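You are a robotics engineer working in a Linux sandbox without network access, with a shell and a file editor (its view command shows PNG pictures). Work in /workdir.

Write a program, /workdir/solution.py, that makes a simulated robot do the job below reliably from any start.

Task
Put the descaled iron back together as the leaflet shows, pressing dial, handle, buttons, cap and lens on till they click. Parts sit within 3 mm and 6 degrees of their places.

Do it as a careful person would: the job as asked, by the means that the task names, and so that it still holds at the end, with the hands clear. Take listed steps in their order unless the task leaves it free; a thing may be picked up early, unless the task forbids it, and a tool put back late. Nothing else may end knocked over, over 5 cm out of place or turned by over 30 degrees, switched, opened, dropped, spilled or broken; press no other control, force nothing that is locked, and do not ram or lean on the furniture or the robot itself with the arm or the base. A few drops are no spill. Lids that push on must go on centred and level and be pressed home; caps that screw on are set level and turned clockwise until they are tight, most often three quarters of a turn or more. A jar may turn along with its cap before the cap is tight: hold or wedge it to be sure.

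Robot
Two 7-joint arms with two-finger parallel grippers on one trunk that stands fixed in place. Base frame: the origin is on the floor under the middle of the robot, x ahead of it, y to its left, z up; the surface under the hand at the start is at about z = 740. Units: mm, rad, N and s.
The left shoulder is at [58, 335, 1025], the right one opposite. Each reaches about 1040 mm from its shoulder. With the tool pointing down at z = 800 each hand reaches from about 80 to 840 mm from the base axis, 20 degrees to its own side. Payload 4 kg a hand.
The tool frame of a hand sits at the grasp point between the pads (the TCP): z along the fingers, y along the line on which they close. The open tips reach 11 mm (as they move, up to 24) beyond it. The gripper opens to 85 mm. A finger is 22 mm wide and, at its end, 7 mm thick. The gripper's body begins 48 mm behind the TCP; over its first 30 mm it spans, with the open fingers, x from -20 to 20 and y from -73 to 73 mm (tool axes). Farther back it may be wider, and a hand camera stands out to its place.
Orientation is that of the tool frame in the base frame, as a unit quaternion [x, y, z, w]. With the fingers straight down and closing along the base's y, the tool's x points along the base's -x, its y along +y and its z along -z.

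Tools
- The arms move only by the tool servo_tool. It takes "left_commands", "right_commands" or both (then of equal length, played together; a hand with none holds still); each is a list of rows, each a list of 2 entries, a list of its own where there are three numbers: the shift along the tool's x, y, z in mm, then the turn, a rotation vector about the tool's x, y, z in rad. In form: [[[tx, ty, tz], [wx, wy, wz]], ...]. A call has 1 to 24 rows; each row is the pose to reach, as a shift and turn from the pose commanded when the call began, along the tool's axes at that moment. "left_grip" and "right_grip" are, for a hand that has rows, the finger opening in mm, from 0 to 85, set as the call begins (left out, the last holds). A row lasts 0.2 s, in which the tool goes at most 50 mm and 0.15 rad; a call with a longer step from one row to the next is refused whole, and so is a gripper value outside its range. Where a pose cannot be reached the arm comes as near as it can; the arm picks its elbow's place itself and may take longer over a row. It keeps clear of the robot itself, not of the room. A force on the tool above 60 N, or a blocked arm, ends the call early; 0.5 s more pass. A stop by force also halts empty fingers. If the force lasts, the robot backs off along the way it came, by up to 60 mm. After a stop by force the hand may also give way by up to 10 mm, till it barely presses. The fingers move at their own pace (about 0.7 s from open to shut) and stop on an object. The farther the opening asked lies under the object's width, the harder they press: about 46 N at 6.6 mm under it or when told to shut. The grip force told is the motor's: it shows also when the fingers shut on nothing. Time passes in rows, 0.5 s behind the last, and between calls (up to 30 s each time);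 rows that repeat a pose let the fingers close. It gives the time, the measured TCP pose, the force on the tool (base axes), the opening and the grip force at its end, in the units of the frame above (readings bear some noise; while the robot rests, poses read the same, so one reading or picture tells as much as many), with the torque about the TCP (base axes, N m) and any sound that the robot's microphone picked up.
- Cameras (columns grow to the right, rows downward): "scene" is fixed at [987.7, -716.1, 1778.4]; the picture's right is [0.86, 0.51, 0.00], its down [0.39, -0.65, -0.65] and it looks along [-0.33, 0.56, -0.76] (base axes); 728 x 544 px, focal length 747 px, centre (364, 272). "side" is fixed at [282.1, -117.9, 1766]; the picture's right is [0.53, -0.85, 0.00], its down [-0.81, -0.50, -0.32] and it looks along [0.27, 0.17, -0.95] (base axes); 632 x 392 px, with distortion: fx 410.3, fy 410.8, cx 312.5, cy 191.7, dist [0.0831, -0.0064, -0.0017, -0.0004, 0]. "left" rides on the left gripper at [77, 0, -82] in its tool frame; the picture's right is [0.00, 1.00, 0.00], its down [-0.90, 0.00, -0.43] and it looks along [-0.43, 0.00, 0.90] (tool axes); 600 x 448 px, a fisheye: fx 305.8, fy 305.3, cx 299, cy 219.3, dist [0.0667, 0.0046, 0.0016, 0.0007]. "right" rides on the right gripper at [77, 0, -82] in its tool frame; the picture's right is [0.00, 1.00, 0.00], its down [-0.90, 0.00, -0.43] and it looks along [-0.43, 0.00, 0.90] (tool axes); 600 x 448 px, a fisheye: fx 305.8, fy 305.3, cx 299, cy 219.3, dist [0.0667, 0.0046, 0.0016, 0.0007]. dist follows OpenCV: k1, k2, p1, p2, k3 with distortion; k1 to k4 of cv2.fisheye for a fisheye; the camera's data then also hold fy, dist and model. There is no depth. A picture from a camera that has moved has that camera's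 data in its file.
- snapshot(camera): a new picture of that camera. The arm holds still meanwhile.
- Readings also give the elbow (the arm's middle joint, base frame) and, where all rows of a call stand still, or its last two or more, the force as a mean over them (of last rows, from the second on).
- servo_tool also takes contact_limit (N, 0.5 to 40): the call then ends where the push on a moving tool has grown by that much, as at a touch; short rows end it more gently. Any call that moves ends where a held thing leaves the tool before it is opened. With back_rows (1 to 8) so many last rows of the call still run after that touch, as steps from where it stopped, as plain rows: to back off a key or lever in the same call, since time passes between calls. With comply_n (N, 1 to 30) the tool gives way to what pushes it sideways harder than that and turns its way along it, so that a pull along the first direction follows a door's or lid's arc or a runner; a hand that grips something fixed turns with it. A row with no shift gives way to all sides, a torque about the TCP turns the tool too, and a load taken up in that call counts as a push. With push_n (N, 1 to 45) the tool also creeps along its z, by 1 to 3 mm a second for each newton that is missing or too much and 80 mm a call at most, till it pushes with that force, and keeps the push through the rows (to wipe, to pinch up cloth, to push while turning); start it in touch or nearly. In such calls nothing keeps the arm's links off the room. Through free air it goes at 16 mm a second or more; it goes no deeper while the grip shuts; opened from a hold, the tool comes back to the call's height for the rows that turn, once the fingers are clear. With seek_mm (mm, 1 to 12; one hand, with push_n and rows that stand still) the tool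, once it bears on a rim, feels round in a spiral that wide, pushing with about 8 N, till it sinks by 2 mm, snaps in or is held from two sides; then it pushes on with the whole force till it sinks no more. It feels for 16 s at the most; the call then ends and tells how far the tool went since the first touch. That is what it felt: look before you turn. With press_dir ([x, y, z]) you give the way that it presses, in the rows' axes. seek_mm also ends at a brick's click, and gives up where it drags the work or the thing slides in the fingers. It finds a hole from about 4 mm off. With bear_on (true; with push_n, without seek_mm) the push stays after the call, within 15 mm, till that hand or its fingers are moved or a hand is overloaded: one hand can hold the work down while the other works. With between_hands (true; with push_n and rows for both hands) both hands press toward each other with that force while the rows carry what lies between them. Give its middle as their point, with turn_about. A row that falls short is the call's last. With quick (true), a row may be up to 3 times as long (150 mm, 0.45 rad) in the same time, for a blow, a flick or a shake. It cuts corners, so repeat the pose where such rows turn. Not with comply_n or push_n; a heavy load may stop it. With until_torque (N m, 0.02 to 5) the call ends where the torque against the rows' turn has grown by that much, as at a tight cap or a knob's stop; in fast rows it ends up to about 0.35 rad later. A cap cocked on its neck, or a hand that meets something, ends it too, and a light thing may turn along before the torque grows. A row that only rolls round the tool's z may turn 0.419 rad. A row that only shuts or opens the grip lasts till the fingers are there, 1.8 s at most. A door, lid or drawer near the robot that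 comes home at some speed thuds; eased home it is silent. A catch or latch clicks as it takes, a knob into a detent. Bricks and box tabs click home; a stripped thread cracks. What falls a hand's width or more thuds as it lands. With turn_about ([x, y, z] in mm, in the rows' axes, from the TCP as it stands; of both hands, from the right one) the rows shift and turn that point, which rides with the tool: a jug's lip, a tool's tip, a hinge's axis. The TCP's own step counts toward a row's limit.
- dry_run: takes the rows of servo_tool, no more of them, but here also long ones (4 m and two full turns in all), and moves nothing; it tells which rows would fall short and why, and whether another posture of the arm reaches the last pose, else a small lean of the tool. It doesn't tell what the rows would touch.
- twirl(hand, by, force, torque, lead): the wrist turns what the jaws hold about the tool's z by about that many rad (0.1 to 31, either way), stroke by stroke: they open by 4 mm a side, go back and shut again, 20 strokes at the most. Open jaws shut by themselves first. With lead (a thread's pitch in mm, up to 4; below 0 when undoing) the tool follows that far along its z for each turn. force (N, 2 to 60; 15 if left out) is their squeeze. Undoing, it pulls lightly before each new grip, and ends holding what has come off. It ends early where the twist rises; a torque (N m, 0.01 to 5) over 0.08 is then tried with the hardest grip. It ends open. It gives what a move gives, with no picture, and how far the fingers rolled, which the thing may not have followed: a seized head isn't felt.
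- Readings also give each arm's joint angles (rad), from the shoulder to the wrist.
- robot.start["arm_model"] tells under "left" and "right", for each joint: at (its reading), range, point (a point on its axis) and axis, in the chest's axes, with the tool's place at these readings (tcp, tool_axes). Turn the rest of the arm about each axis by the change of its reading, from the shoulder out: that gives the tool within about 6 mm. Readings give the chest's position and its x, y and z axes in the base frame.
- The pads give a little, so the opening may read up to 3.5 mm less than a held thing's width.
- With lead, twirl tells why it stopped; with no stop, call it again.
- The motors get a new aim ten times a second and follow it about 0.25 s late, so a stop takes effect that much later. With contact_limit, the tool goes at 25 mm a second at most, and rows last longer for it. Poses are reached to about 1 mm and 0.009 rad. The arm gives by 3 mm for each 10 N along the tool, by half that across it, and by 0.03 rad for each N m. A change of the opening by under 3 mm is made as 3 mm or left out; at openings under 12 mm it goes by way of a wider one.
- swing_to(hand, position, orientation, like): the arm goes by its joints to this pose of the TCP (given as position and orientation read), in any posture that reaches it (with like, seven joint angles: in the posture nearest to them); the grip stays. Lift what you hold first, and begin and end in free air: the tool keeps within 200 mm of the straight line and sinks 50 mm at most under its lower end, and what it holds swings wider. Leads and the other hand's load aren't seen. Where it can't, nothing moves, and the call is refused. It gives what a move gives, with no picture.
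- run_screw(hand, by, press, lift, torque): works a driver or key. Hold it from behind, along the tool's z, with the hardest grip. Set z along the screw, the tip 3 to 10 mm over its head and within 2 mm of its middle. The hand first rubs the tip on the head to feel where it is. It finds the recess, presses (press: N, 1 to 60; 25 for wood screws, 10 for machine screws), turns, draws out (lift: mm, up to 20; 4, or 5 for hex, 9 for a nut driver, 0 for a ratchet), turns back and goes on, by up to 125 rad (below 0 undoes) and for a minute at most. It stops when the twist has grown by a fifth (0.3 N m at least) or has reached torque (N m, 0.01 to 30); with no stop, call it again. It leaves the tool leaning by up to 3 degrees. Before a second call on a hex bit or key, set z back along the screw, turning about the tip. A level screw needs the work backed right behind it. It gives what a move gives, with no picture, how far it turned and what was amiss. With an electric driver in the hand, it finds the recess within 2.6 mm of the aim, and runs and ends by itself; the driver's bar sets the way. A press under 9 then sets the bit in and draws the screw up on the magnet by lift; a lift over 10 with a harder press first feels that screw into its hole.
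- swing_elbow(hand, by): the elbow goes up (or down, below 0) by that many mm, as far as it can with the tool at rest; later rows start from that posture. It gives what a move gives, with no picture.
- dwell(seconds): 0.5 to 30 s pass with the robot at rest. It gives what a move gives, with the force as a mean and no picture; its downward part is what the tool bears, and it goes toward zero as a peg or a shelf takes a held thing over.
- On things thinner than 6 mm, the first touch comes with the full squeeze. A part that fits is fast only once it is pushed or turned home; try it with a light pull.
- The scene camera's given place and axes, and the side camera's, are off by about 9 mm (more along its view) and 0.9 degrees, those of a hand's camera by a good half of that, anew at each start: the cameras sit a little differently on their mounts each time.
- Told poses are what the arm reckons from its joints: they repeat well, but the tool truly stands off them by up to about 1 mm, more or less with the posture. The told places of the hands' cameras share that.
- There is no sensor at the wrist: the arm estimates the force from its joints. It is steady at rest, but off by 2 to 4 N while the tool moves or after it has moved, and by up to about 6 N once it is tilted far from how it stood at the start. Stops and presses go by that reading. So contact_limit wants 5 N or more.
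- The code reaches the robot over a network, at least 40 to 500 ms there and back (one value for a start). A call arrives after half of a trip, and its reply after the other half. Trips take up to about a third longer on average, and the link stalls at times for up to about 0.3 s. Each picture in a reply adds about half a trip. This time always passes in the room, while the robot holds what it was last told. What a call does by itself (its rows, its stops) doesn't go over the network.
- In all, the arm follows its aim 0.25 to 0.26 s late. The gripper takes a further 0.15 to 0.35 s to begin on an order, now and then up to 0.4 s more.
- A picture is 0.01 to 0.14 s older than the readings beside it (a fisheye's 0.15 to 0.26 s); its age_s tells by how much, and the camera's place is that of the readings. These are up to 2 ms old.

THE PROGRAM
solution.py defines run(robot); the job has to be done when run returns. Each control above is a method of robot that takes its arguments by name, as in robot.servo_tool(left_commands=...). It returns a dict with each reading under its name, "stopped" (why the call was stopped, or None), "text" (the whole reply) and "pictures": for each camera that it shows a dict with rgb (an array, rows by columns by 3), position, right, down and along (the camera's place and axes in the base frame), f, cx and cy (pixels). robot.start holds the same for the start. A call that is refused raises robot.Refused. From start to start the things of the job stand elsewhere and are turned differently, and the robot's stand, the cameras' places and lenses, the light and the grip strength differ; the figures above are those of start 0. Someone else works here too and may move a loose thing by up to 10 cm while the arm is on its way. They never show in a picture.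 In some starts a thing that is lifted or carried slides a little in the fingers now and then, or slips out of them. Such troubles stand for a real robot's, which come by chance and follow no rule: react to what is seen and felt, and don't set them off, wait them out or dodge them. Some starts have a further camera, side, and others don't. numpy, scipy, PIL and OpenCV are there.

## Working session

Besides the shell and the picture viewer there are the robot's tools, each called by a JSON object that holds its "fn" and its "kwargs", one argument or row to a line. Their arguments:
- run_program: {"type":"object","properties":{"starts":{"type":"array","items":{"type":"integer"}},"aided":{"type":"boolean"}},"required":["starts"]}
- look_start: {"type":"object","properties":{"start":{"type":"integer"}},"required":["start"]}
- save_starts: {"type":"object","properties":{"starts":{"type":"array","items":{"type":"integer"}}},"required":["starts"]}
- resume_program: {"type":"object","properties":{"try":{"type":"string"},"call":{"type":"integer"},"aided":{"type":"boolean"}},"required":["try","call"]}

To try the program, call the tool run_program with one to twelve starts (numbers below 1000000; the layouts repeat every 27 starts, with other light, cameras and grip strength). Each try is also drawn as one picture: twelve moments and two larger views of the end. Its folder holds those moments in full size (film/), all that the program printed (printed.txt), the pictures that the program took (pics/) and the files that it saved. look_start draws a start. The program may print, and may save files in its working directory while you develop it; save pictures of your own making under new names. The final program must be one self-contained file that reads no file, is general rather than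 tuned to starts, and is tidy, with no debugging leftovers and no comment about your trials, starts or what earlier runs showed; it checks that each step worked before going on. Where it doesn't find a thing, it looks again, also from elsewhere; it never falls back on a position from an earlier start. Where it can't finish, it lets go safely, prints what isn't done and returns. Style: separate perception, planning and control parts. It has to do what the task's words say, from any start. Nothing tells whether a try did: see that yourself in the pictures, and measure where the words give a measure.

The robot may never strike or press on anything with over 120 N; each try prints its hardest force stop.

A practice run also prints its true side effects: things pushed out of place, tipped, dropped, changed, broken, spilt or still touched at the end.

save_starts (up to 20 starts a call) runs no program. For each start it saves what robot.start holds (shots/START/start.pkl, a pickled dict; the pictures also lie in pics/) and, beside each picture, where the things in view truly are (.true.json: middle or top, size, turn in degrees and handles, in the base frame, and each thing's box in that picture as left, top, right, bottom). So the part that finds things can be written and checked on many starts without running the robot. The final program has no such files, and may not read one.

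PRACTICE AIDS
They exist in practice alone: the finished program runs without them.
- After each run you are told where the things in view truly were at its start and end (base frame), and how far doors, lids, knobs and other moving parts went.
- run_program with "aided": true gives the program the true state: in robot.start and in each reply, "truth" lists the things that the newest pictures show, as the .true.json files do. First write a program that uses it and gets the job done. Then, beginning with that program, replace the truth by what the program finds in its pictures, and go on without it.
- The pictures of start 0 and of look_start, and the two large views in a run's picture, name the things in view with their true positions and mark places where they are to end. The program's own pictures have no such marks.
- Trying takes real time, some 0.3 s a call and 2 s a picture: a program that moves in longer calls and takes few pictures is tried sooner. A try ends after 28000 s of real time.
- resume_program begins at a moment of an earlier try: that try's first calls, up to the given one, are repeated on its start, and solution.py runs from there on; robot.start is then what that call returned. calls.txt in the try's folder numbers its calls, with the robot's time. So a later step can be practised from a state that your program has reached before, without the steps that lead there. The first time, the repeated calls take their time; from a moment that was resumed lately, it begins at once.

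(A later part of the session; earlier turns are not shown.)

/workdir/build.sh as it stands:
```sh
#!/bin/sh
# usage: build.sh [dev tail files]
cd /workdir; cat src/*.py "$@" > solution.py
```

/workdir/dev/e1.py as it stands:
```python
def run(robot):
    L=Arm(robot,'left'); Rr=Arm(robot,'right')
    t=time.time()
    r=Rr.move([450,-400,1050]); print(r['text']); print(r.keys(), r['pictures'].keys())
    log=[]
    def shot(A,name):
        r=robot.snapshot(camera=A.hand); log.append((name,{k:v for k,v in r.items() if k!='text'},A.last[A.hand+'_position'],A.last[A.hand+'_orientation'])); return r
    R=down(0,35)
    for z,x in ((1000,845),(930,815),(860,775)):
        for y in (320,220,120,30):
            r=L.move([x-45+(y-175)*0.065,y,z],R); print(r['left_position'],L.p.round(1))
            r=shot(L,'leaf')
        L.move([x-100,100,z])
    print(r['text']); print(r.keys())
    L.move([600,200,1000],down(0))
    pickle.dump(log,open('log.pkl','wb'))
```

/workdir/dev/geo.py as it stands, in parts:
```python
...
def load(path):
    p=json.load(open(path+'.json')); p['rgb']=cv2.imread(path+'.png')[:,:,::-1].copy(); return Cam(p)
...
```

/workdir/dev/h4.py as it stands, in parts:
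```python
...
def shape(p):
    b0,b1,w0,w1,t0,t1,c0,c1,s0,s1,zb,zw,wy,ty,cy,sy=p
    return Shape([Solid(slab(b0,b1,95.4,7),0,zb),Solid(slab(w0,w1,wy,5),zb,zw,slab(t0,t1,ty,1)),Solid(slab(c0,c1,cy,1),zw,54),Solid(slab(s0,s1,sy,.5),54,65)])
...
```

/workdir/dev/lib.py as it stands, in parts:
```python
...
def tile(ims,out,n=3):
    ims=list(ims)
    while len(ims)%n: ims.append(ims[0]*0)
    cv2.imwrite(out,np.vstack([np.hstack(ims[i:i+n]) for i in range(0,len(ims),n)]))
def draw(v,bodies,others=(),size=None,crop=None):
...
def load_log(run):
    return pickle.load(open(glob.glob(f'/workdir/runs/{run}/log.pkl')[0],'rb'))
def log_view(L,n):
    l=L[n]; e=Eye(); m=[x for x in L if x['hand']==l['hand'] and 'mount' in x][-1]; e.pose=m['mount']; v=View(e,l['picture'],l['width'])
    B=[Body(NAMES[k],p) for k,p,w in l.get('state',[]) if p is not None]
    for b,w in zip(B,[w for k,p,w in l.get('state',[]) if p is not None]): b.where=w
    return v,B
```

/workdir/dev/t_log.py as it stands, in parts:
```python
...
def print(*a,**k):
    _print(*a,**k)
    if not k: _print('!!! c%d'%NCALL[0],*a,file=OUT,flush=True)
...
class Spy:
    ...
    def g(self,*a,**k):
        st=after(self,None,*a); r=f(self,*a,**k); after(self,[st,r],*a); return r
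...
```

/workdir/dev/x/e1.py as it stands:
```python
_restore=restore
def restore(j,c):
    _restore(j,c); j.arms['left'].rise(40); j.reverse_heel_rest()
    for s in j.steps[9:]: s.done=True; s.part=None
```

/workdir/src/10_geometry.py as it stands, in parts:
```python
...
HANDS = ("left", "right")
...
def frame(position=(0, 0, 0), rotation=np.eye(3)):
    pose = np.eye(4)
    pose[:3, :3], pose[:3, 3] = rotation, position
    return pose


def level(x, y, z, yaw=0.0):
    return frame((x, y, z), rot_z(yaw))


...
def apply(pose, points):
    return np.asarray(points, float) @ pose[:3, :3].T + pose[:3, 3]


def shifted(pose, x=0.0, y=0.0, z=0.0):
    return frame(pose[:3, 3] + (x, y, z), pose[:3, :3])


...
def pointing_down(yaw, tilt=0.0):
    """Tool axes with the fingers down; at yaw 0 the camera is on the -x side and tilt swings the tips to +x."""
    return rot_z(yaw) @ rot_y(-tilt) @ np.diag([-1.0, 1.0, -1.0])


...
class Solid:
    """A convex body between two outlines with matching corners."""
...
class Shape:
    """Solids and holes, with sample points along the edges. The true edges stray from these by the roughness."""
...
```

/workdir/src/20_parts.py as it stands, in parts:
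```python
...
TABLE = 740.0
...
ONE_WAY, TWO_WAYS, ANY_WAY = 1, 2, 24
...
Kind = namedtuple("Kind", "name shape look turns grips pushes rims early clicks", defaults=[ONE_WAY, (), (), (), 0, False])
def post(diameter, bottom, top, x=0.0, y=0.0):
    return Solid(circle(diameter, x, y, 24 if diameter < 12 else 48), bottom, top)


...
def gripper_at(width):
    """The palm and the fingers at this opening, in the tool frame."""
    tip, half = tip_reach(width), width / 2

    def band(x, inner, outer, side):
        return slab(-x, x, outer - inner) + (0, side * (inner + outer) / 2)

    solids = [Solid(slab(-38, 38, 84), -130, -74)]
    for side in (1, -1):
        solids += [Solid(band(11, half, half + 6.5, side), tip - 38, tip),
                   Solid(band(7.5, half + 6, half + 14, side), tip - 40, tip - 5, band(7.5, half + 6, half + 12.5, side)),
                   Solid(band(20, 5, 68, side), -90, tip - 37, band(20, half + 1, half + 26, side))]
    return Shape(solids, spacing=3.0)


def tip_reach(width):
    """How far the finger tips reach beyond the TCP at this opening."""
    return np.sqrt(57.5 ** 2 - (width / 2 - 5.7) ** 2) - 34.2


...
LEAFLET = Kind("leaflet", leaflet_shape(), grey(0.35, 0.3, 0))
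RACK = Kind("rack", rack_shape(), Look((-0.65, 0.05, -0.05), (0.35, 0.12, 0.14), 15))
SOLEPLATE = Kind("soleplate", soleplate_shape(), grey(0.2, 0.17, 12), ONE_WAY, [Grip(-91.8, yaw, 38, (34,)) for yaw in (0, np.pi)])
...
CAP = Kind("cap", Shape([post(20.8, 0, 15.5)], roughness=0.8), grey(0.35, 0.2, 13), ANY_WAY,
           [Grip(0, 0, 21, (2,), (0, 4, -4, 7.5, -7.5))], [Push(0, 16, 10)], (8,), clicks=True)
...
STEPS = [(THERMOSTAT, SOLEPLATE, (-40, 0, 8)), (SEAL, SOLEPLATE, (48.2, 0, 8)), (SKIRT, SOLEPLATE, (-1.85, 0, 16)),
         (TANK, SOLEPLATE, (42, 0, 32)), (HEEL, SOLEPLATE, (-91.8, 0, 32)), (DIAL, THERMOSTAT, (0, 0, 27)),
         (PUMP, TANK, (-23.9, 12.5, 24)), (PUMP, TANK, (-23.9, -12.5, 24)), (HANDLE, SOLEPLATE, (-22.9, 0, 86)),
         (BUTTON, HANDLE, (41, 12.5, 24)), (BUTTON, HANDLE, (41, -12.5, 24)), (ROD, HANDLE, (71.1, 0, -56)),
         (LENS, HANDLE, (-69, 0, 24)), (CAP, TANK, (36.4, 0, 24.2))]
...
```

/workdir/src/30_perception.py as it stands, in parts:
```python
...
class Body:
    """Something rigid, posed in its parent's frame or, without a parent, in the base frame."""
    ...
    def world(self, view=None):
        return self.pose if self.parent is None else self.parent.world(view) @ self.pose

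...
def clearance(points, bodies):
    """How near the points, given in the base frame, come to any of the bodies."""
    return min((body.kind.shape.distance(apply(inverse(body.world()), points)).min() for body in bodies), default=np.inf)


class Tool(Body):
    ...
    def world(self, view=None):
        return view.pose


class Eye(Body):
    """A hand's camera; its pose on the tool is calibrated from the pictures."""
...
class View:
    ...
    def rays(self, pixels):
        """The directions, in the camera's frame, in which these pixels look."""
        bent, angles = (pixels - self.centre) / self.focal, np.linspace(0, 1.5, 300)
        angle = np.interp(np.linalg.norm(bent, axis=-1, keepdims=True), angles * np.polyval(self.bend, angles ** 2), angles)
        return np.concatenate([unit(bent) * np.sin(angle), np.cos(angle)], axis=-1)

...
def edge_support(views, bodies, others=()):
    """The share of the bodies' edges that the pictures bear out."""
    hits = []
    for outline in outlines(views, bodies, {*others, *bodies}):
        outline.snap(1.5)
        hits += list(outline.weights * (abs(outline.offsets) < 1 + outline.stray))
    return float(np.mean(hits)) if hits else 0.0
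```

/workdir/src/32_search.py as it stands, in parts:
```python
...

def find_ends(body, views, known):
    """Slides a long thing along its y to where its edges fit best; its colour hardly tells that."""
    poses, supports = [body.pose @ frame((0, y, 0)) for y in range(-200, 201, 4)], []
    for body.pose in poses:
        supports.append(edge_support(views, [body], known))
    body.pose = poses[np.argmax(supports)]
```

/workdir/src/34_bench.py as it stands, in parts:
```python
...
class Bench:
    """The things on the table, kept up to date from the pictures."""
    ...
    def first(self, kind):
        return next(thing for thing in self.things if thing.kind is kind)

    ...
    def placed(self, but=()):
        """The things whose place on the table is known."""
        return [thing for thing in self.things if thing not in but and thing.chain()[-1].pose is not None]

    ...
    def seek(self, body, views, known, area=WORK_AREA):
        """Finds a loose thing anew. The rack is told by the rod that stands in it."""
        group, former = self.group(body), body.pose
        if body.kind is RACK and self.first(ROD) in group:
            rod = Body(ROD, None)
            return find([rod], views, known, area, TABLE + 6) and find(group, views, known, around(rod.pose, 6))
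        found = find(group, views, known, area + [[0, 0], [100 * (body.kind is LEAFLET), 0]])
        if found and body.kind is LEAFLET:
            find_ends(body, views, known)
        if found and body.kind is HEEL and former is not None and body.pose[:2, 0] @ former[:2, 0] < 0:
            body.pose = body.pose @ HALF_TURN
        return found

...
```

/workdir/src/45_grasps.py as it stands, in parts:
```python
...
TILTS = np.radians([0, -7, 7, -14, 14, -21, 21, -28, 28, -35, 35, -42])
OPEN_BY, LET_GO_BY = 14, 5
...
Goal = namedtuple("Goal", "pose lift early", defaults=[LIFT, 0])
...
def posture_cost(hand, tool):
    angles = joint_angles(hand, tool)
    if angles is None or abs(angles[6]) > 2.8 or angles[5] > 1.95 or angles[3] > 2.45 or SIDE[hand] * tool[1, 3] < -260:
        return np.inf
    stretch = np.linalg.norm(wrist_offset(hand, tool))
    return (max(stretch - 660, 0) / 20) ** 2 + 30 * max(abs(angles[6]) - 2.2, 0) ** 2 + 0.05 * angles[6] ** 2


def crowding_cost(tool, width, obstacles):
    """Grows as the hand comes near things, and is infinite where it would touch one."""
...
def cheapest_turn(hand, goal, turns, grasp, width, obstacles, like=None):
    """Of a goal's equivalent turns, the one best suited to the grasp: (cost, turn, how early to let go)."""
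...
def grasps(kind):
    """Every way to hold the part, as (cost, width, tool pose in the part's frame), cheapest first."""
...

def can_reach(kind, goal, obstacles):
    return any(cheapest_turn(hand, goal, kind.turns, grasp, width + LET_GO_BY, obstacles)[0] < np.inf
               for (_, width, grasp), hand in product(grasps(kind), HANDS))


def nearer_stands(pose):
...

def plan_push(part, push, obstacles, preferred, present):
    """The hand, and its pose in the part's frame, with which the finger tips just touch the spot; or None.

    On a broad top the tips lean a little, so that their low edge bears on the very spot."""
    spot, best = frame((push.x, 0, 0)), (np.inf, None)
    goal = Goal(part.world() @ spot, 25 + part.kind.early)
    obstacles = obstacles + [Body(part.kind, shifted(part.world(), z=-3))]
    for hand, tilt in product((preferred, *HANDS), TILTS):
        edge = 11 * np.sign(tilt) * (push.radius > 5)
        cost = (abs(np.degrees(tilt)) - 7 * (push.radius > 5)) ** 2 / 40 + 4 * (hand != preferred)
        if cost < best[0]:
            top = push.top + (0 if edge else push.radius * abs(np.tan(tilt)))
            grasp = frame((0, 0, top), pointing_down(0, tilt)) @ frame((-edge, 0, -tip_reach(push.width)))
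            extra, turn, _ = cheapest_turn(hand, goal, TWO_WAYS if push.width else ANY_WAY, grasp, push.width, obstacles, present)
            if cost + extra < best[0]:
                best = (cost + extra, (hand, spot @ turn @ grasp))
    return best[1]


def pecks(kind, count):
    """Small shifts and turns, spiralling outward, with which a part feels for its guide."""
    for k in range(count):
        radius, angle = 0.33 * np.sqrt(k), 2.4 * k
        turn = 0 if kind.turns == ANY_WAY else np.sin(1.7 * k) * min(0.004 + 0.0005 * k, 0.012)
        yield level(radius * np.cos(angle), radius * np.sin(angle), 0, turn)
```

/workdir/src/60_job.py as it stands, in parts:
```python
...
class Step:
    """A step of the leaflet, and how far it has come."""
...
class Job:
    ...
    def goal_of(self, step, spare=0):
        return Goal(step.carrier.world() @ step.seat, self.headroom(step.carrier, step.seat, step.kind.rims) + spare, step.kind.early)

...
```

```bash
cd /workdir; sed -i '$d' dev/x/e1.py; python3 dev/resume.py 018_start3 432 dev/x/e1.py
```

```text
[(11, True, True), (8, True, True), (1, True, True), (5, True, True), (6, True, True), (0, True, True), (14, True, True), (15, True, True), (3, True, False), (None, False, False), (None, False, False), (None, False, False), (None, False, False), (None, False, False)]
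```

{"fn": "resume_program", "kwargs": {
  "try": "018_start3",
  "call": 432,
  "aided": true
}}

```text
start 3: the program ran to its end; ended at 1692 s after 408 calls; force stops 0; side effects: none; picture: runs/023_start3/film.png
truly, at the start (base frame, mm): steel iron soleplate middle [718.0, 99.0, 762.0], turned -81.0 degrees; cream thermostat middle [648.0, -260.0, 759.0], turned 99.0 degrees; red steam seal middle [599.0, 102.0, 756.0], turned 18.0 degrees; dark heat skirt middle [682.0, 322.0, 748.0], turned 6.0 degrees; teal water tank middle [537.0, -299.0, 767.0], turned 163.0 degrees; white heel rest middle [549.0, 469.0, 772.0], turned 146.0 degrees; white piston pump middle [501.0, 61.0, 777.0], turned -106.0 degrees; white piston pump middle [487.0, 13.0, 777.0], turned -106.0 degrees; green anti-scale rod middle [474.0, -36.0, 796.0], turned -106.0 degrees; yellow heat dial middle [819.0, -170.0, 747.0], turned -179.0 degrees; iron handle middle [485.0, 315.0, 755.0], turned 113.0 degrees; blue pump button middle [581.0, -49.0, 747.0], turned 168.0 degrees; blue pump button middle [743.0, -74.0, 747.0], turned 118.0 degrees; white filler cap middle [556.0, 182.0, 748.0], turned 20.0 degrees; orange pilot lens middle [650.0, -141.0, 747.0], turned -58.0 degrees; wooden parts rack middle [494.0, 37.0, 760.0], turned -106.0 degrees
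truly, at the end (base frame, mm): steel iron soleplate middle [718.0, 98.0, 762.0], turned -81.0 degrees; dark heat skirt middle [718.0, 100.0, 764.0], turned -81.0 degrees; teal water tank middle [725.0, 55.0, 799.0], turned -81.0 degrees; white heel rest middle [705.0, 188.0, 804.0], turned -81.0 degrees; green anti-scale rod middle [727.0, 50.0, 820.0], turned -122.0 degrees; yellow heat dial middle [711.0, 137.0, 783.0], turned 145.0 degrees; iron handle middle [716.0, 120.0, 841.0], turned -81.0 degrees; blue pump button middle [710.0, 77.0, 857.0], turned -153.0 degrees; blue pump button middle [735.0, 81.0, 857.0], turned 141.0 degrees; white filler cap middle [730.0, 21.0, 805.0], turned 60.0 degrees; orange pilot lens middle [705.0, 188.0, 857.0], turned -21.0 degrees
Setback: no hand can press the cap.
Setback: no hand can press the cap.
Setback: no hand can press the cap.
Setback: no hand can press the cap.
Setback: no hand can press the cap.
Setback: no hand can press the cap.
Not done: cap.
```

```bash
cd /workdir; cut -c1-190 runs/023_start3/log.txt | grep -v "^  track\|^  held" | head -150
```

```text
STEP heel rest c5
## handle left cost3 tilt-14 early0 c5 t818
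    c13 l 7.0 w42.3 miss [-0.2 -0.1 -0.5] z-0.5 F [ 1 -2  2]  
    c14 l w28.7 miss [-0.3 -0.2 -0.4] z-0.4 F [ 2 -2  2]  
  SET DOWN handle [484.3 315.9]
    c22 l 7.0 w28.7 miss [0.4 0.3 7.8] z-0.2 F [1 0 2]  T
## heel rest left cost5 tilt-0 early0 c24 t854
    c32 l 7.0 w58.0 miss [ 0.1 -0.3 -0.1] z-0.1 F [0 0 1]  
    c33 l w44.1 miss [-0.  -0.  -0.1] z-0.1 F [0 0 1]  
    c44 l 7.0 w44.1 miss [ 0.7 -0.5  6.6] z-0.4 F [-1  0  3]  T
  FEEL heel rest True calls 1 gap-0.4 off 0.0 0.0 left
    c51 l 7.0 w0.0 miss [ 0.  -0.   9.3] z0.3 F [ 0 -2  3]  T
    c52 l w0.0 miss [ 1.8 -0.4  7.7] z0.2 F [-1 -1 11] d [0. 0.] r [ 5 -3  0]  
    c53 l w0.0 miss [ 0.  -0.1  0.1] z0.3 F [ 1 -2  3] d [ 0.  -0.1] r [ 3 -2  0]  
    c54 l 7.0 w0.0 miss [0.1 0.1 9.3] z0.3 F [0 0 2]  T
  PRESS heel rest x0 gap0.3 click False left tilt7 c46
STEP handle c55
## handle left cost4 tilt-14 early0 c55 t943
    c62 l 7.0 w42.3 miss [ 0.5  0.4 -0.3] z-0.3 F [0 0 2]  
    c63 l w29.3 miss [ 0.2  0.3 -0.3] z-0.3 F [2 1 1]  
    c68 l w28.1 miss [-0.2 -1.2 -1.1] z157.1 F [-1  1 -1]  
    c74 l 7.0 w28.1 miss [ 0.4 -0.7  7.6] z0.6 F [1 0 1]  T
  FEEL handle True calls 1 gap0.6 off 0.0 0.0 left
    c81 l 7.0 w0.0 miss [-0.2 -0.1 10.4] z1.4 F [0 1 2]  T
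    c82 l w0.0 miss [ 1.2 -1.8  7.1] z0.7 F [2 0 9] d [-0.6  0.3] r [ -2 -10   0]  
    c83 l w0.0 miss [ 3.  -3.5 14.9] z0.6 F [ 2 -1 19] d [-0.6  0.5] r [-2 -5 -2]  
    c84 l w0.0 miss [ 5.1 -4.6 21.3] z0.2 F [ 2 -3 25] d [-0.2  1.1] r [-5 -2 -3]  heard: snap
    c85 l w0.0 miss [0.  0.2 0.4] z0.6 F [-1  1  3] d [0.2 0.3] r [ 0 -5 -2]  
    c86 l 7.0 w0.0 miss [-0.4 -0.6  9.7] z0.7 F [1 0 0]  T
  PRESS handle x-42 gap0.7 click True left tilt-7 c76
STEP button c87
## button left cost12 tilt-21 early0 c87 t998
    c94 l 7.0 w31.9 miss [ 0.1 -0.  -0.4] z-0.4 F [2 0 1]  
    c95 l w17.7 miss [-0.  -0.5  0. ] z0.0 F [ 0 -2  3]  
    c105 l 7.0 w17.7 miss [0.3 0.3 8. ] z9.0 F [0 0 1]  T
  GAUGE button 1.0
    c106 l 7.0 w17.7 miss [ 0.3 -0.2  7.7] z0.7 F [0 1 3]  T
  FEEL button True calls 2 gap0.7 off 0.0 0.0 left
    c113 l 7.0 w0.0 miss [ 0.5 -0.5 11.1] z2.1 F [0 0 2]  T
    c114 l w0.0 miss [ 1.2 -0.8  7.5] z1.8 F [ 2  0 10] d [-1.   0.4] r [-9  4 -3]  
    c115 l w0.0 miss [ 2.6 -1.4 14.9] z1.3 F [ 3  0 18] d [-1.2  0.4] r [-5  3 -1]  
    c116 l w0.0 miss [ 4.8 -2.3 22.1] z0.1 F [ 4  0 24] d [-0.7  0.1] r [-4  1 -2]  heard: snap
    c117 l w0.0 miss [-0.5 -0.3  0.4] z0.5 F [0 1 2] d [-1.   0.2] r [-3  7 -3]  
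    c118 l 7.0 w0.0 miss [-0.2 -0.3  9.5] z0.5 F [1 1 2]  T
  PRESS button x0 gap0.5 click True left tilt-14 c108
STEP button c119
## button left cost8 tilt-14 early0 c119 t1047
    c126 l 7.0 w31.9 miss [ 1.  -0.3  0.5] z0.5 F [0 1 2]  
    c127 l w17.7 miss [ 1.  -0.3  0.5] z0.5 F [0 0 3]  
    c137 l 7.0 w17.7 miss [ 0.6 -0.8  6.9] z7.9 F [0 1 1]  T
  GAUGE button -0.1
    c138 l 7.0 w17.7 miss [ 0.5 -0.8  8.1] z1.1 F [1 1 2]  T
  FEEL button True calls 2 gap1.1 off 0.0 0.0 left
    c145 l 7.0 w0.0 miss [ 1.1  0.2 10.5] z1.5 F [0 0 2]  T
    c146 l w0.0 miss [ 2.5 -0.6  7.5] z1.2 F [ 1  1 10] d [-0.2 -0.2] r [ 1 -3  2]  
    c147 l w0.0 miss [ 3.7 -1.3 15.1] z1.1 F [ 1  1 16] d [-0.6 -0.2] r [ 3 -1  3]  
    c148 l w0.0 miss [ 5.7 -1.8 22.8] z-0.1 F [ 0  0 26] d [-0.5  0. ] r [ 8 -6  4]  heard: snap
    c149 l w0.0 miss [0.3 0.4 0.5] z0.4 F [1 0 4] d [-0.8  0.2] r [5 2 3]  
    c150 l 7.0 w0.0 miss [0.5 0.2 9.4] z0.4 F [-1  0  2]  T
  PRESS button x0 gap0.4 click True left tilt-14 c140
STEP rod c151
## rod left cost9 tilt-28 early2 c151 t1096
    c158 l 7.0 w29.9 miss [-0.4 -0.  -0.5] z-0.5 F [0 0 2]  
    c159 l w15.9 miss [-0.4 -0.  -0.5] z-0.5 F [ 0 -1  1]  
    c169 l 7.0 w15.7 miss [ 0.4  0.5 -0.2] z48.8 F [-1 -1  0]  
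  GAUGE rod 0.0
    c170 l 7.0 w15.7 miss [ 0.6 -0.4  0.6] z2.6 F [0 0 3]  
  FEEL rod True calls 2 gap2.6 off -0.0 0.0 left
    c177 l 7.0 w0.0 miss [1.  0.4 9.8] z0.8 F [1 0 2]  T
    c178 l w0.0 miss [ 2.2 -0.1  7.6] z0.6 F [ 2 -1 10] d [-0.5  0.2] r [2 2 0]  
    c179 l w0.0 miss [ 0.   1.1 -0.1] z0.5 F [ 0 -1  1] d [-1.   0.7] r [3 7 0]  
    c180 l 7.0 w0.0 miss [0.7 0.6 9.8] z0.8 F [ 1 -1  2]  T
  PRESS rod x0 gap0.8 click False left tilt-14 c172
STEP lens c181
## lens left cost10 tilt-14 early0 c181 t1149
    c188 l 7.0 w29.9 miss [ 0.2 -0.1 -0.2] z-0.2 F [1 0 3]  
    c189 l w15.7 miss [ 0.2 -0.1 -0.2] z-0.2 F [1 0 3]  
    c199 l 7.0 w15.7 miss [-0.  -0.2  6.9] z4.9 F [0 1 2]  T
  GAUGE lens -0.1
    c200 l 7.0 w15.7 miss [-0.1  0.3  6.3] z-0.7 F [1 0 1]  heard: snap | T
  FEEL lens True calls 2 gap-0.7 off 0.0 0.0 left
    c207 l 7.0 w0.0 miss [0.4 0.5 9.1] z0.1 F [0 0 4]  T
    c208 l w0.0 miss [1.9 0.2 7.5] z-0.2 F [ 0  0 11] d [-0.3  0.1] r [4 0 0]  
    c209 l w0.0 miss [0.2 0.5 0.2] z0.0 F [ 0 -1  5] d [-0.2  0. ] r [ 4  6 -2]  
    c210 l 7.0 w0.0 miss [0.5 0.4 9. ] z0.0 F [0 0 4]  T
  PRESS lens x0 gap0.0 click True left tilt-7 c202
STEP cap c211
## cap right cost16 tilt-21 early0 c211 t1193
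    c220 r 7.0 w34.8 miss [ 1.  -0.3  0.1] z0.1 F [2 1 0]  
    c221 r w22.0 miss [ 1.  -0.4  0.1] z0.1 F [2 1 0]  
    c231 r 7.0 w22.0 miss [0.5 0.1 5.3] z6.3 F [1 0 1]  T
  GAUGE cap -1.8
    c232 r 7.0 w22.0 miss [0.4 0.4 8.2] z1.2 F [ 2 -1  0]  T
  FEEL cap True calls 2 gap1.2 off 0.0 0.0 right
!!! c234 Setback: no hand can press the cap.
STOCK [47, 56] 98s sole 718,98/-81 leaf 873,107/-8 rack 472,-34/-105
!!! c267 Setback: no hand can press the cap.
STOCK [57, 66] 101s sole 718,98/-81 leaf 872,108/-8 rack 512,111/74
!!! c301 Setback: no hand can press the cap.
STOCK [67, 76] 113s sole 718,98/-81 leaf 872,109/-8 rack 513,111/74
!!! c335 Setback: no hand can press the cap.
    c355 swing_elbow []
STOCK [77, 86] 102s sole 718,98/-81 leaf 872,108/-8 rack 512,111/74
!!! c370 Setback: no hand can press the cap.
STOCK [87, 96] 87s sole 718,98/-81 leaf 913,304/167 rack 512,111/74
!!! c404 Setback: no hand can press the cap.
    c408 swing_elbow []
!!! c408 Not done: cap.
END c408 t1691 cpu571 rss745
```

```bash
cd /workdir; cat >> dev/lib.py <<'E'
class FakeArm:
    def __init__(s): s.eye=Eye(); s.clicks=0; s.load=None
def job_at(run,call):
    c=pickle.load(open(f'/workdir/runs/{run}/ckpt.pkl','rb'))[call]
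    j=Job.__new__(Job); j.arms={h:FakeArm() for h in HANDS}; j.bench=Bench([a.eye for a in j.arms.values()])
    j.steps=[Step(k,j.bench.first(c_),frame(s)) for k,c_,s in STEPS]
    T=j.bench.things; ob=lambda i:None if i is None else T[i]
    for t,(pose,seat,par,frm) in zip(T,c['things']): t.pose,t.seat,t.parent,t.taken_from=pose,seat,ob(par),frm
    for a,(m,tint,bias,parked) in zip(j.arms.values(),c['eyes']): a.eye.pose,a.eye.table_tint=m,tint
    j.bench.table,j.first_stand,j.last_hand=c['table'],c['first_stand'],c['last_hand']
    for s,(seat,part,ins,done,ck) in zip(j.steps,c['steps']): s.seat,s.part,s.inserted,s.done=seat,ob(part),ins,done
    return j
E
cat > dev/q4.py <<'E'
exec(open('/workdir/dev/lib.py').read())
j=job_at('023_start3',234); part=j.steps[-1].part; push=CAP.pushes[0]
print(part.world()[:3,3])
obs=j.bench.placed([part])
for hand in HANDS:
  for tilt in TILTS:
    edge=11*np.sign(tilt); top=push.top
    grasp = frame((0, 0, top), pointing_down(0, tilt)) @ frame((-edge, 0, -tip_reach(push.width)))
    row=''
    for k in range(24):
        tool=part.world()@level(0,0,0,2*np.pi*k/24)@grasp
        if posture_cost(hand,shifted(tool,z=25))==np.inf: row+=' ..'; continue
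        bad=[b.kind.name[:2] for b in obs+[Body(CAP,shifted(part.world(),z=-3))] if crowding_cost(tool,0,[b])==np.inf]
        row+=' '+(bad[0] if bad else 'OK')
    print(hand[0],'%3d'%round(np.degrees(tilt)),row)
E
python3 dev/q4.py; awk '/## cap/{f=1} f{print}' runs/017_start0/log.txt | cut -c1-150 | tail -12
```

```text
[730.66  20.21 796.26]
l   0  .. .. .. .. .. .. .. .. .. .. .. .. .. .. .. .. .. .. .. .. .. .. .. ..
l  -7  .. .. .. .. .. .. .. .. .. .. .. .. .. .. .. .. .. .. .. .. .. .. .. ..
l   7  .. .. .. .. .. .. .. .. .. .. .. .. .. .. .. .. .. .. .. .. .. .. .. ..
l -14  .. .. .. .. .. .. .. .. .. .. .. .. .. ha ha ha ha ha ha ha ha .. .. ..
l  14  .. ha ha ha .. .. ha ha ha .. .. .. .. .. .. .. .. .. .. .. .. .. .. ..
l -21  .. .. .. .. .. .. .. .. .. .. .. .. .. ha ha ha ha ha ha ha ha ha .. ..
l  21  .. ha ha ha .. .. ha ha ha ha .. .. .. .. .. .. .. .. .. .. .. .. .. ..
l -28  .. .. .. .. .. .. .. .. .. .. .. .. ha ha ha ha ha ha ha ha ha ha .. ..
l  28  ha ha ha ha ha .. ha ha ha ha .. .. .. .. .. .. .. .. .. .. .. .. .. ..
l -35  .. .. .. .. .. .. .. .. .. .. .. .. ha ha ha ha ha ha ha ha ha ha .. ..
l  35  ha ha ha ha ha .. ha ha ha ha .. .. .. .. .. .. .. .. .. .. .. .. .. ..
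l -42  .. .. .. .. .. .. .. .. .. .. .. .. ha ha ha ha ha ha ha ha ha ha .. ..
r   0  .. .. .. .. .. .. .. .. .. .. .. .. .. .. .. .. .. .. .. .. .. .. .. ..
r  -7  .. .. .. .. .. .. .. .. .. .. .. .. .. .. .. .. .. .. .. .. .. .. .. ..
r   7  .. .. .. .. .. .. .. .. .. .. .. .. .. .. .. .. .. .. .. .. .. .. .. ..
r -14  .. .. .. .. .. .. .. .. .. .. .. .. .. .. .. .. .. .. ha ha ha ha ha ha
r  14  .. .. .. .. .. .. ha ha .. .. ha ha .. .. .. .. .. .. .. .. .. .. .. ..
r -21  ha .. .. .. .. .. .. .. .. .. .. .. .. .. .. .. .. ha ha ha ha ha ha ha
r  21  .. .. .. .. .. ha ha ha .. .. ha ha ha .. .. .. .. .. .. .. .. .. .. ..
r -28  ha .. .. .. .. .. .. .. .. .. .. .. .. .. .. .. ha ha ha ha ha ha ha ha
r  28  .. .. .. .. ha ha ha ha .. ha ha ha ha .. .. .. .. .. .. .. .. .. .. ..
r -35  ha .. .. .. .. .. .. .. .. .. .. .. .. .. .. .. ha ha ha ha ha ha ha ha
r  35  .. .. .. .. ha ha ha ha .. ha ha ha ha .. .. .. .. .. .. .. .. .. .. ..
r -42  ha .. .. .. .. .. .. .. .. .. .. .. .. .. .. .. ha ha ha ha ha ha ha ha
    c542 r 15 w21.6 miss [ 0.6 -0.2 10.1] z1.1 F [-4 -2 14]  
    c543 r w21.6 miss [-0.  -0.6  0.3] z1.4 F [-1  0  3]  
  FEEL cap True calls 6 gap1.4 off -0.0 -0.5 right
  track cap [111] True [ 0.6 -0.  -0.3 -0.2 -0.9 -6.2] sup77
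    c550 r 7.0 w0.0 miss [ 0.8  0.1 11. ] z2.0 F [-2  0  1]  T
    c551 r w0.0 miss [0.6 0.2 6.8] z1.6 F [-2  0  9]  
    c552 r w0.0 miss [ 0.5  0.1 13.1] z0.3 F [-6 -4 17]  heard: snap
    c553 r w0.0 miss [-0.2 -0.5  0.3] z0.6 F [-1  0  2]  
    c554 r 7.0 w0.0 miss [-0.1 -0.4  9.6] z0.6 F [0 1 1]  T
  PRESS cap x0 gap0.6 click True right tilt7 c545
!!! c558 The iron is back together.
END c558 t1029
```

```bash
cd /workdir; python3 - <<'E'
def sub(f,a,b):
    p='src/'+f; s=open(p).read(); assert s.count(a)==1,(f,a,s.count(a)); open(p,'w').write(s.replace(a,b))
sub('20_parts.py','''                   Solid(band(20, 5, 68, side), -90, tip - 37, band(20, half + 1, half + 26, side))]''',
'''                   Solid(band(14, half + 2, half + 29, side), tip - 45, tip - 37, band(14, half + 2, half + 16, side)),
                   Solid(band(20, half + 1, half + 14, side), tip - 45, tip - 39),
                   Solid(band(20, 5, 68, side), -90, tip - 45, band(20, half + 1, half + 31, side))]''')
E
cat > dev/q5.py <<'E'
exec(open('/workdir/dev/lib.py').read())
L=load_log('023_start3'); ims=[]
for n in ([i for i,l in enumerate(L) if l['width']<1][0],[i for i,l in enumerate(L) if 30<l['width']<33][0]):
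    v,B=log_view(L,n); g=Body(Kind('g',v.gripper,None),np.eye(4),v.eye.parent); v.gripper=Shape([post(1,-200,-199)])
    im=draw(v,[g]); ims.append(cv2.resize(im[200:,100:500],None,fx=1.8,fy=1.8,interpolation=cv2.INTER_CUBIC))
tile(ims,'/workdir/v/a.png',2)
E
python3 dev/q5.py
```

```text
(no output)
```

View /workdir/v/a.png

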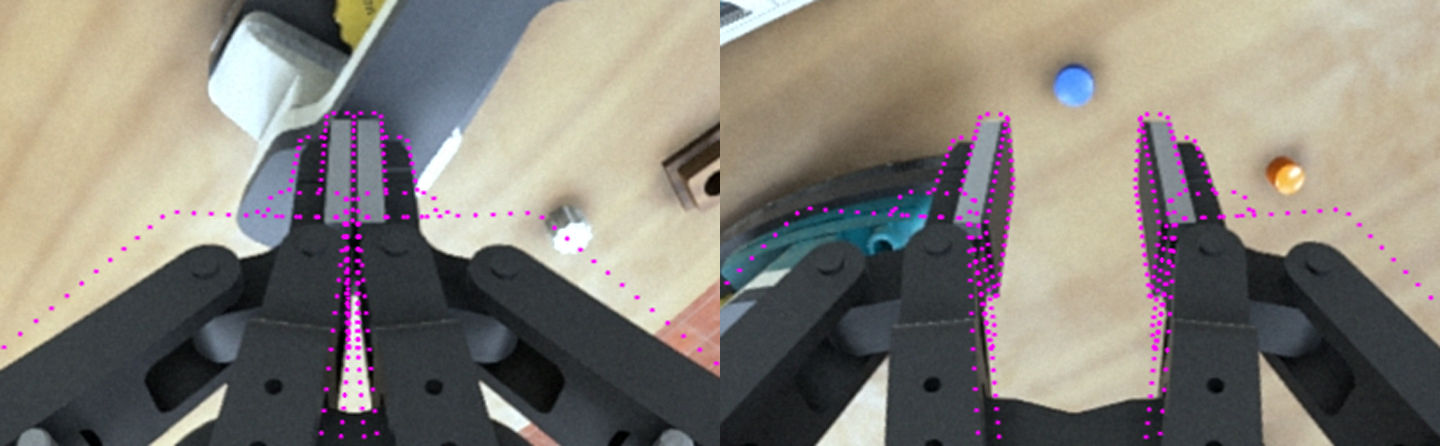

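```bash
cd /workdir; cat > dev/q5.py <<'E'
exec(open('/workdir/dev/lib.py').read())
L=load_log('023_start3'); n=[i for i,l in enumerate(L) if l['width']<1][0]; v,B=log_view(L,n)
for name,px in dict(joint=(205,266),joint_r=(500,266),top=(205,245),top_r=(500,246),far=(2,350),inner_top=(315,222),inner_joint=(312,245),fillet=(275,245),tip=(340,120)).items():
    r=v.eye.pose[:3,:3]@v.rays(np.array(px)/1.8+(100,200)); o=v.eye.pose[:3,3]
    print(name,[((o+r*(x-o[0])/r[0])[1:]-(0,tip_reach(0))).round(1).tolist() for x in (7.5,11,13.5,19.5)])
E
python3 dev/q5.py
```

```text
joint [[-26.3, -46.0], [-25.0, -49.0], [-24.1, -51.1], [-22.0, -56.2]]
joint_r [[26.6, -45.8], [25.4, -48.8], [24.6, -51.0], [22.6, -56.1]]
top [[-27.4, -40.8], [-26.1, -44.0], [-25.2, -46.3], [-23.0, -51.9]]
top_r [[27.6, -40.9], [26.4, -44.2], [25.5, -46.5], [23.4, -52.0]]
far [[-56.6, -68.7], [-54.0, -70.7], [-52.1, -72.1], [-47.6, -75.4]]
inner_top [[-7.2, -33.7], [-6.8, -37.3], [-6.5, -39.8], [-5.9, -45.9]]
inner_joint [[-7.3, -39.8], [-7.0, -43.1], [-6.7, -45.4], [-6.0, -51.0]]
fillet [[-14.2, -40.1], [-13.5, -43.3], [-13.0, -45.6], [-11.8, -51.2]]
tip [[-3.3, 1.8], [-3.1, -3.3], [-2.9, -7.0], [-2.6, -15.9]]
```

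```bash
cd /workdir; python3 - <<'E'
def sub(f,a,b):
    p='src/'+f; s=open(p).read(); assert s.count(a)==1,(f,a,s.count(a)); open(p,'w').write(s.replace(a,b))
sub('20_parts.py','''                   Solid(band(14, half + 2, half + 29, side), tip - 45, tip - 37, band(14, half + 2, half + 16, side)),
                   Solid(band(20, half + 1, half + 14, side), tip - 45, tip - 39),
                   Solid(band(20, 5, 68, side), -90, tip - 45, band(20, half + 1, half + 31, side))]''',
'''                   Solid(band(17, half + 1, half + 14, side), tip - 46, tip - 39),
                   Solid(band(20, 5, 68, side), -90, tip - 46, band(17, half + 1, half + 29, side))]''')
s=open('src/45_grasps.py').read(); a=s.index('def plan_push'); b=s.index('def pecks')
s=s[:a]+'''def plan_push(kind, pose, push, obstacles, preferred=HANDS[0], present=None):
    """The hand, and its pose in the part's frame, with which the finger tips just touch the spot; or None.

    On a broad top the tips lean a little, so that their low edge bears on the very spot."""
    spot, best, broad = frame((push.x, 0, 0)), (np.inf, None), push.radius > 5
    goal = Goal(pose @ spot, 25 + kind.early)
    obstacles = obstacles + [Body(kind, shifted(pose, z=-3))]
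    for aside, hand, tilt in product(kind.grips[0].slides[:3], (preferred, *HANDS), TILTS):
        cost = (abs(np.degrees(tilt)) - 7 * broad) ** 2 / 40 + 4 * (hand != preferred) + abs(aside)
        if cost < best[0]:
            edge = 11 * np.sign(tilt) * broad
            top = push.top + (0 if edge else push.radius * abs(np.tan(tilt)))
            grasp = frame((0, 0, top), pointing_down(0, tilt)) @ frame((-edge, aside, -tip_reach(push.width)))
            extra, turn, _ = cheapest_turn(hand, goal, TWO_WAYS if push.width else ANY_WAY, grasp, push.width, obstacles, present)
            if cost + extra < best[0]:
                best = (cost + extra, (hand, spot @ turn @ grasp))
    return best[1]


'''+s[b:]
open('src/45_grasps.py','w').write(s)
sub('45_grasps.py','''def can_reach(kind, goal, obstacles):
    return any(cheapest_turn(hand, goal, kind.turns, grasp, width + LET_GO_BY, obstacles)[0] < np.inf
               for (_, width, grasp), hand in product(grasps(kind), HANDS))''','''def can_reach(kind, goal, obstacles):
    """Whether a hand can put the part at the goal, and one can press it there."""
    placing = (cheapest_turn(hand, goal, kind.turns, grasp, width + LET_GO_BY, obstacles)[0]
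               for (_, width, grasp), hand in product(grasps(kind), HANDS))
    return any(cost < np.inf for cost in placing) and plan_push(kind, goal.pose, kind.pushes[0], obstacles) is not None''')
sub('60_job.py','plan_push(part, push,','plan_push(kind, part.world(), push,')
s=open('src/32_search.py').read(); a=s.index('def find_ends')
s=s[:a]+'''def find_ends(body, guesses, views, known):
    """Slides a long thing along its y, from each guess, to where its edges fit best; its colour hardly tells that."""
    poses, supports = [guess @ frame((0, y, 0)) for guess in guesses for y in range(-200, 201, 4)], []
    for body.pose in poses:
        supports.append(edge_support(views, [body], known))
    body.pose = poses[np.argmax(supports)]
'''
open('src/32_search.py','w').write(s)
sub('34_bench.py','''        if found and body.kind is LEAFLET:
            find_ends(body, views, known)
''','''        if body.kind is LEAFLET and (guesses := [body.pose] * bool(found) + [former] * (former is not None)):
            find_ends(body, guesses, views, known)
            return True
''')
E
cat > dev/q4.py <<'E'
exec(open('/workdir/dev/lib.py').read())
j=job_at('023_start3',234); iron=j.bench.first(SOLEPLATE); st=j.steps[-1]; leaf=j.bench.first(LEAFLET); j.bench.first(RACK).pose=None
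for x,y in ((560,0),(640,-60),(640,130),(720,99),(730,0)):
    row=''
    for yaw in range(-180,180,20):
        iron.pose=level(x,y,TABLE,np.radians(yaw-1)); leaf.pose=level(x+190,y,TABLE,0); obs=j.bench.placed([st.part]); g=j.goal_of(st,15)
        if clearance(apply(iron.pose,SOLEPLATE.shape.points),[leaf])<5: row+=' ----'; continue
        p=plan_push(CAP,g.pose,CAP.pushes[0],obs)
        pl=any(cheapest_turn(hand, g, CAP.turns, grasp, width + LET_GO_BY, obs)[0] < np.inf for (_, width, grasp), hand in product(grasps(CAP), HANDS))
        row+=' '+('P' if pl else '.')+('...' if p is None else '%s%2d'%(p[0][0],round(np.degrees(np.arccos(-p[1][2,2])))))
    print(x,y,row,flush=True)
E
time python3 dev/q4.py
```

```text
560 0  Pl 7 Pl 7 Pl 7 Pl 7 Pl 7 Pl 7 Pl 7 Pl 7 Pl 7 Pl 7 Pl 7 Pl 7 Pl 7 Pl 7 Pl 7 Pl 7 Pl 7 Pl 7
640 -60  Pl 7 Pl 7 Pr 7 Pr 7 Pr 7 Pr 7 Pr 7 Pr 7 .r 7 .r 7 .r 7 .r 7 Pr 7 Pl 7 Pl 7 Pl 7 Pl 7 Pl 7
640 130  Pl 7 Pl 7 Pl 7 Pl 7 Pl 7 Pl 7 Pl 7 Pl 7 .l 7 Pl 7 Pl 7 Pl 7 Pl 7 Pl 7 Pl 7 Pl 7 Pl 7 Pl 7
720 99  Pl 7 Pl 7 Pl 7 Pl 7 Pl 7 Pl35 .r35 .r35 .r42 .... .l42 .l35 Pl 7 Pl 7 Pl 7 Pl 7 Pl 7 Pl 7
730 0  Pl 7 Pr 7 Pr 7 Pr 7 Pr 7 Pr35 .r35 .r35 .r42 .... .l42 .l35 .l35 Pl35 Pl 7 Pl 7 Pl 7 Pl 7
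real	1m32.947s
user	1m33.104s
sys	0m0.032s
```

```bash
cd /workdir; sed -i 's/product(kind.grips\[0\].slides\[:3\], (preferred/product((0, 4, -4) if broad else (0,), (preferred/' src/45_grasps.py; grep -n "aside, hand" src/45_grasps.py
./build.sh dev/t_log.py; python3 -m pyflakes solution.py 2>/dev/null | head
```

```text
133:    for aside, hand, tilt in product((0, 4, -4) if broad else (0,), (preferred, *HANDS), TILTS):
```

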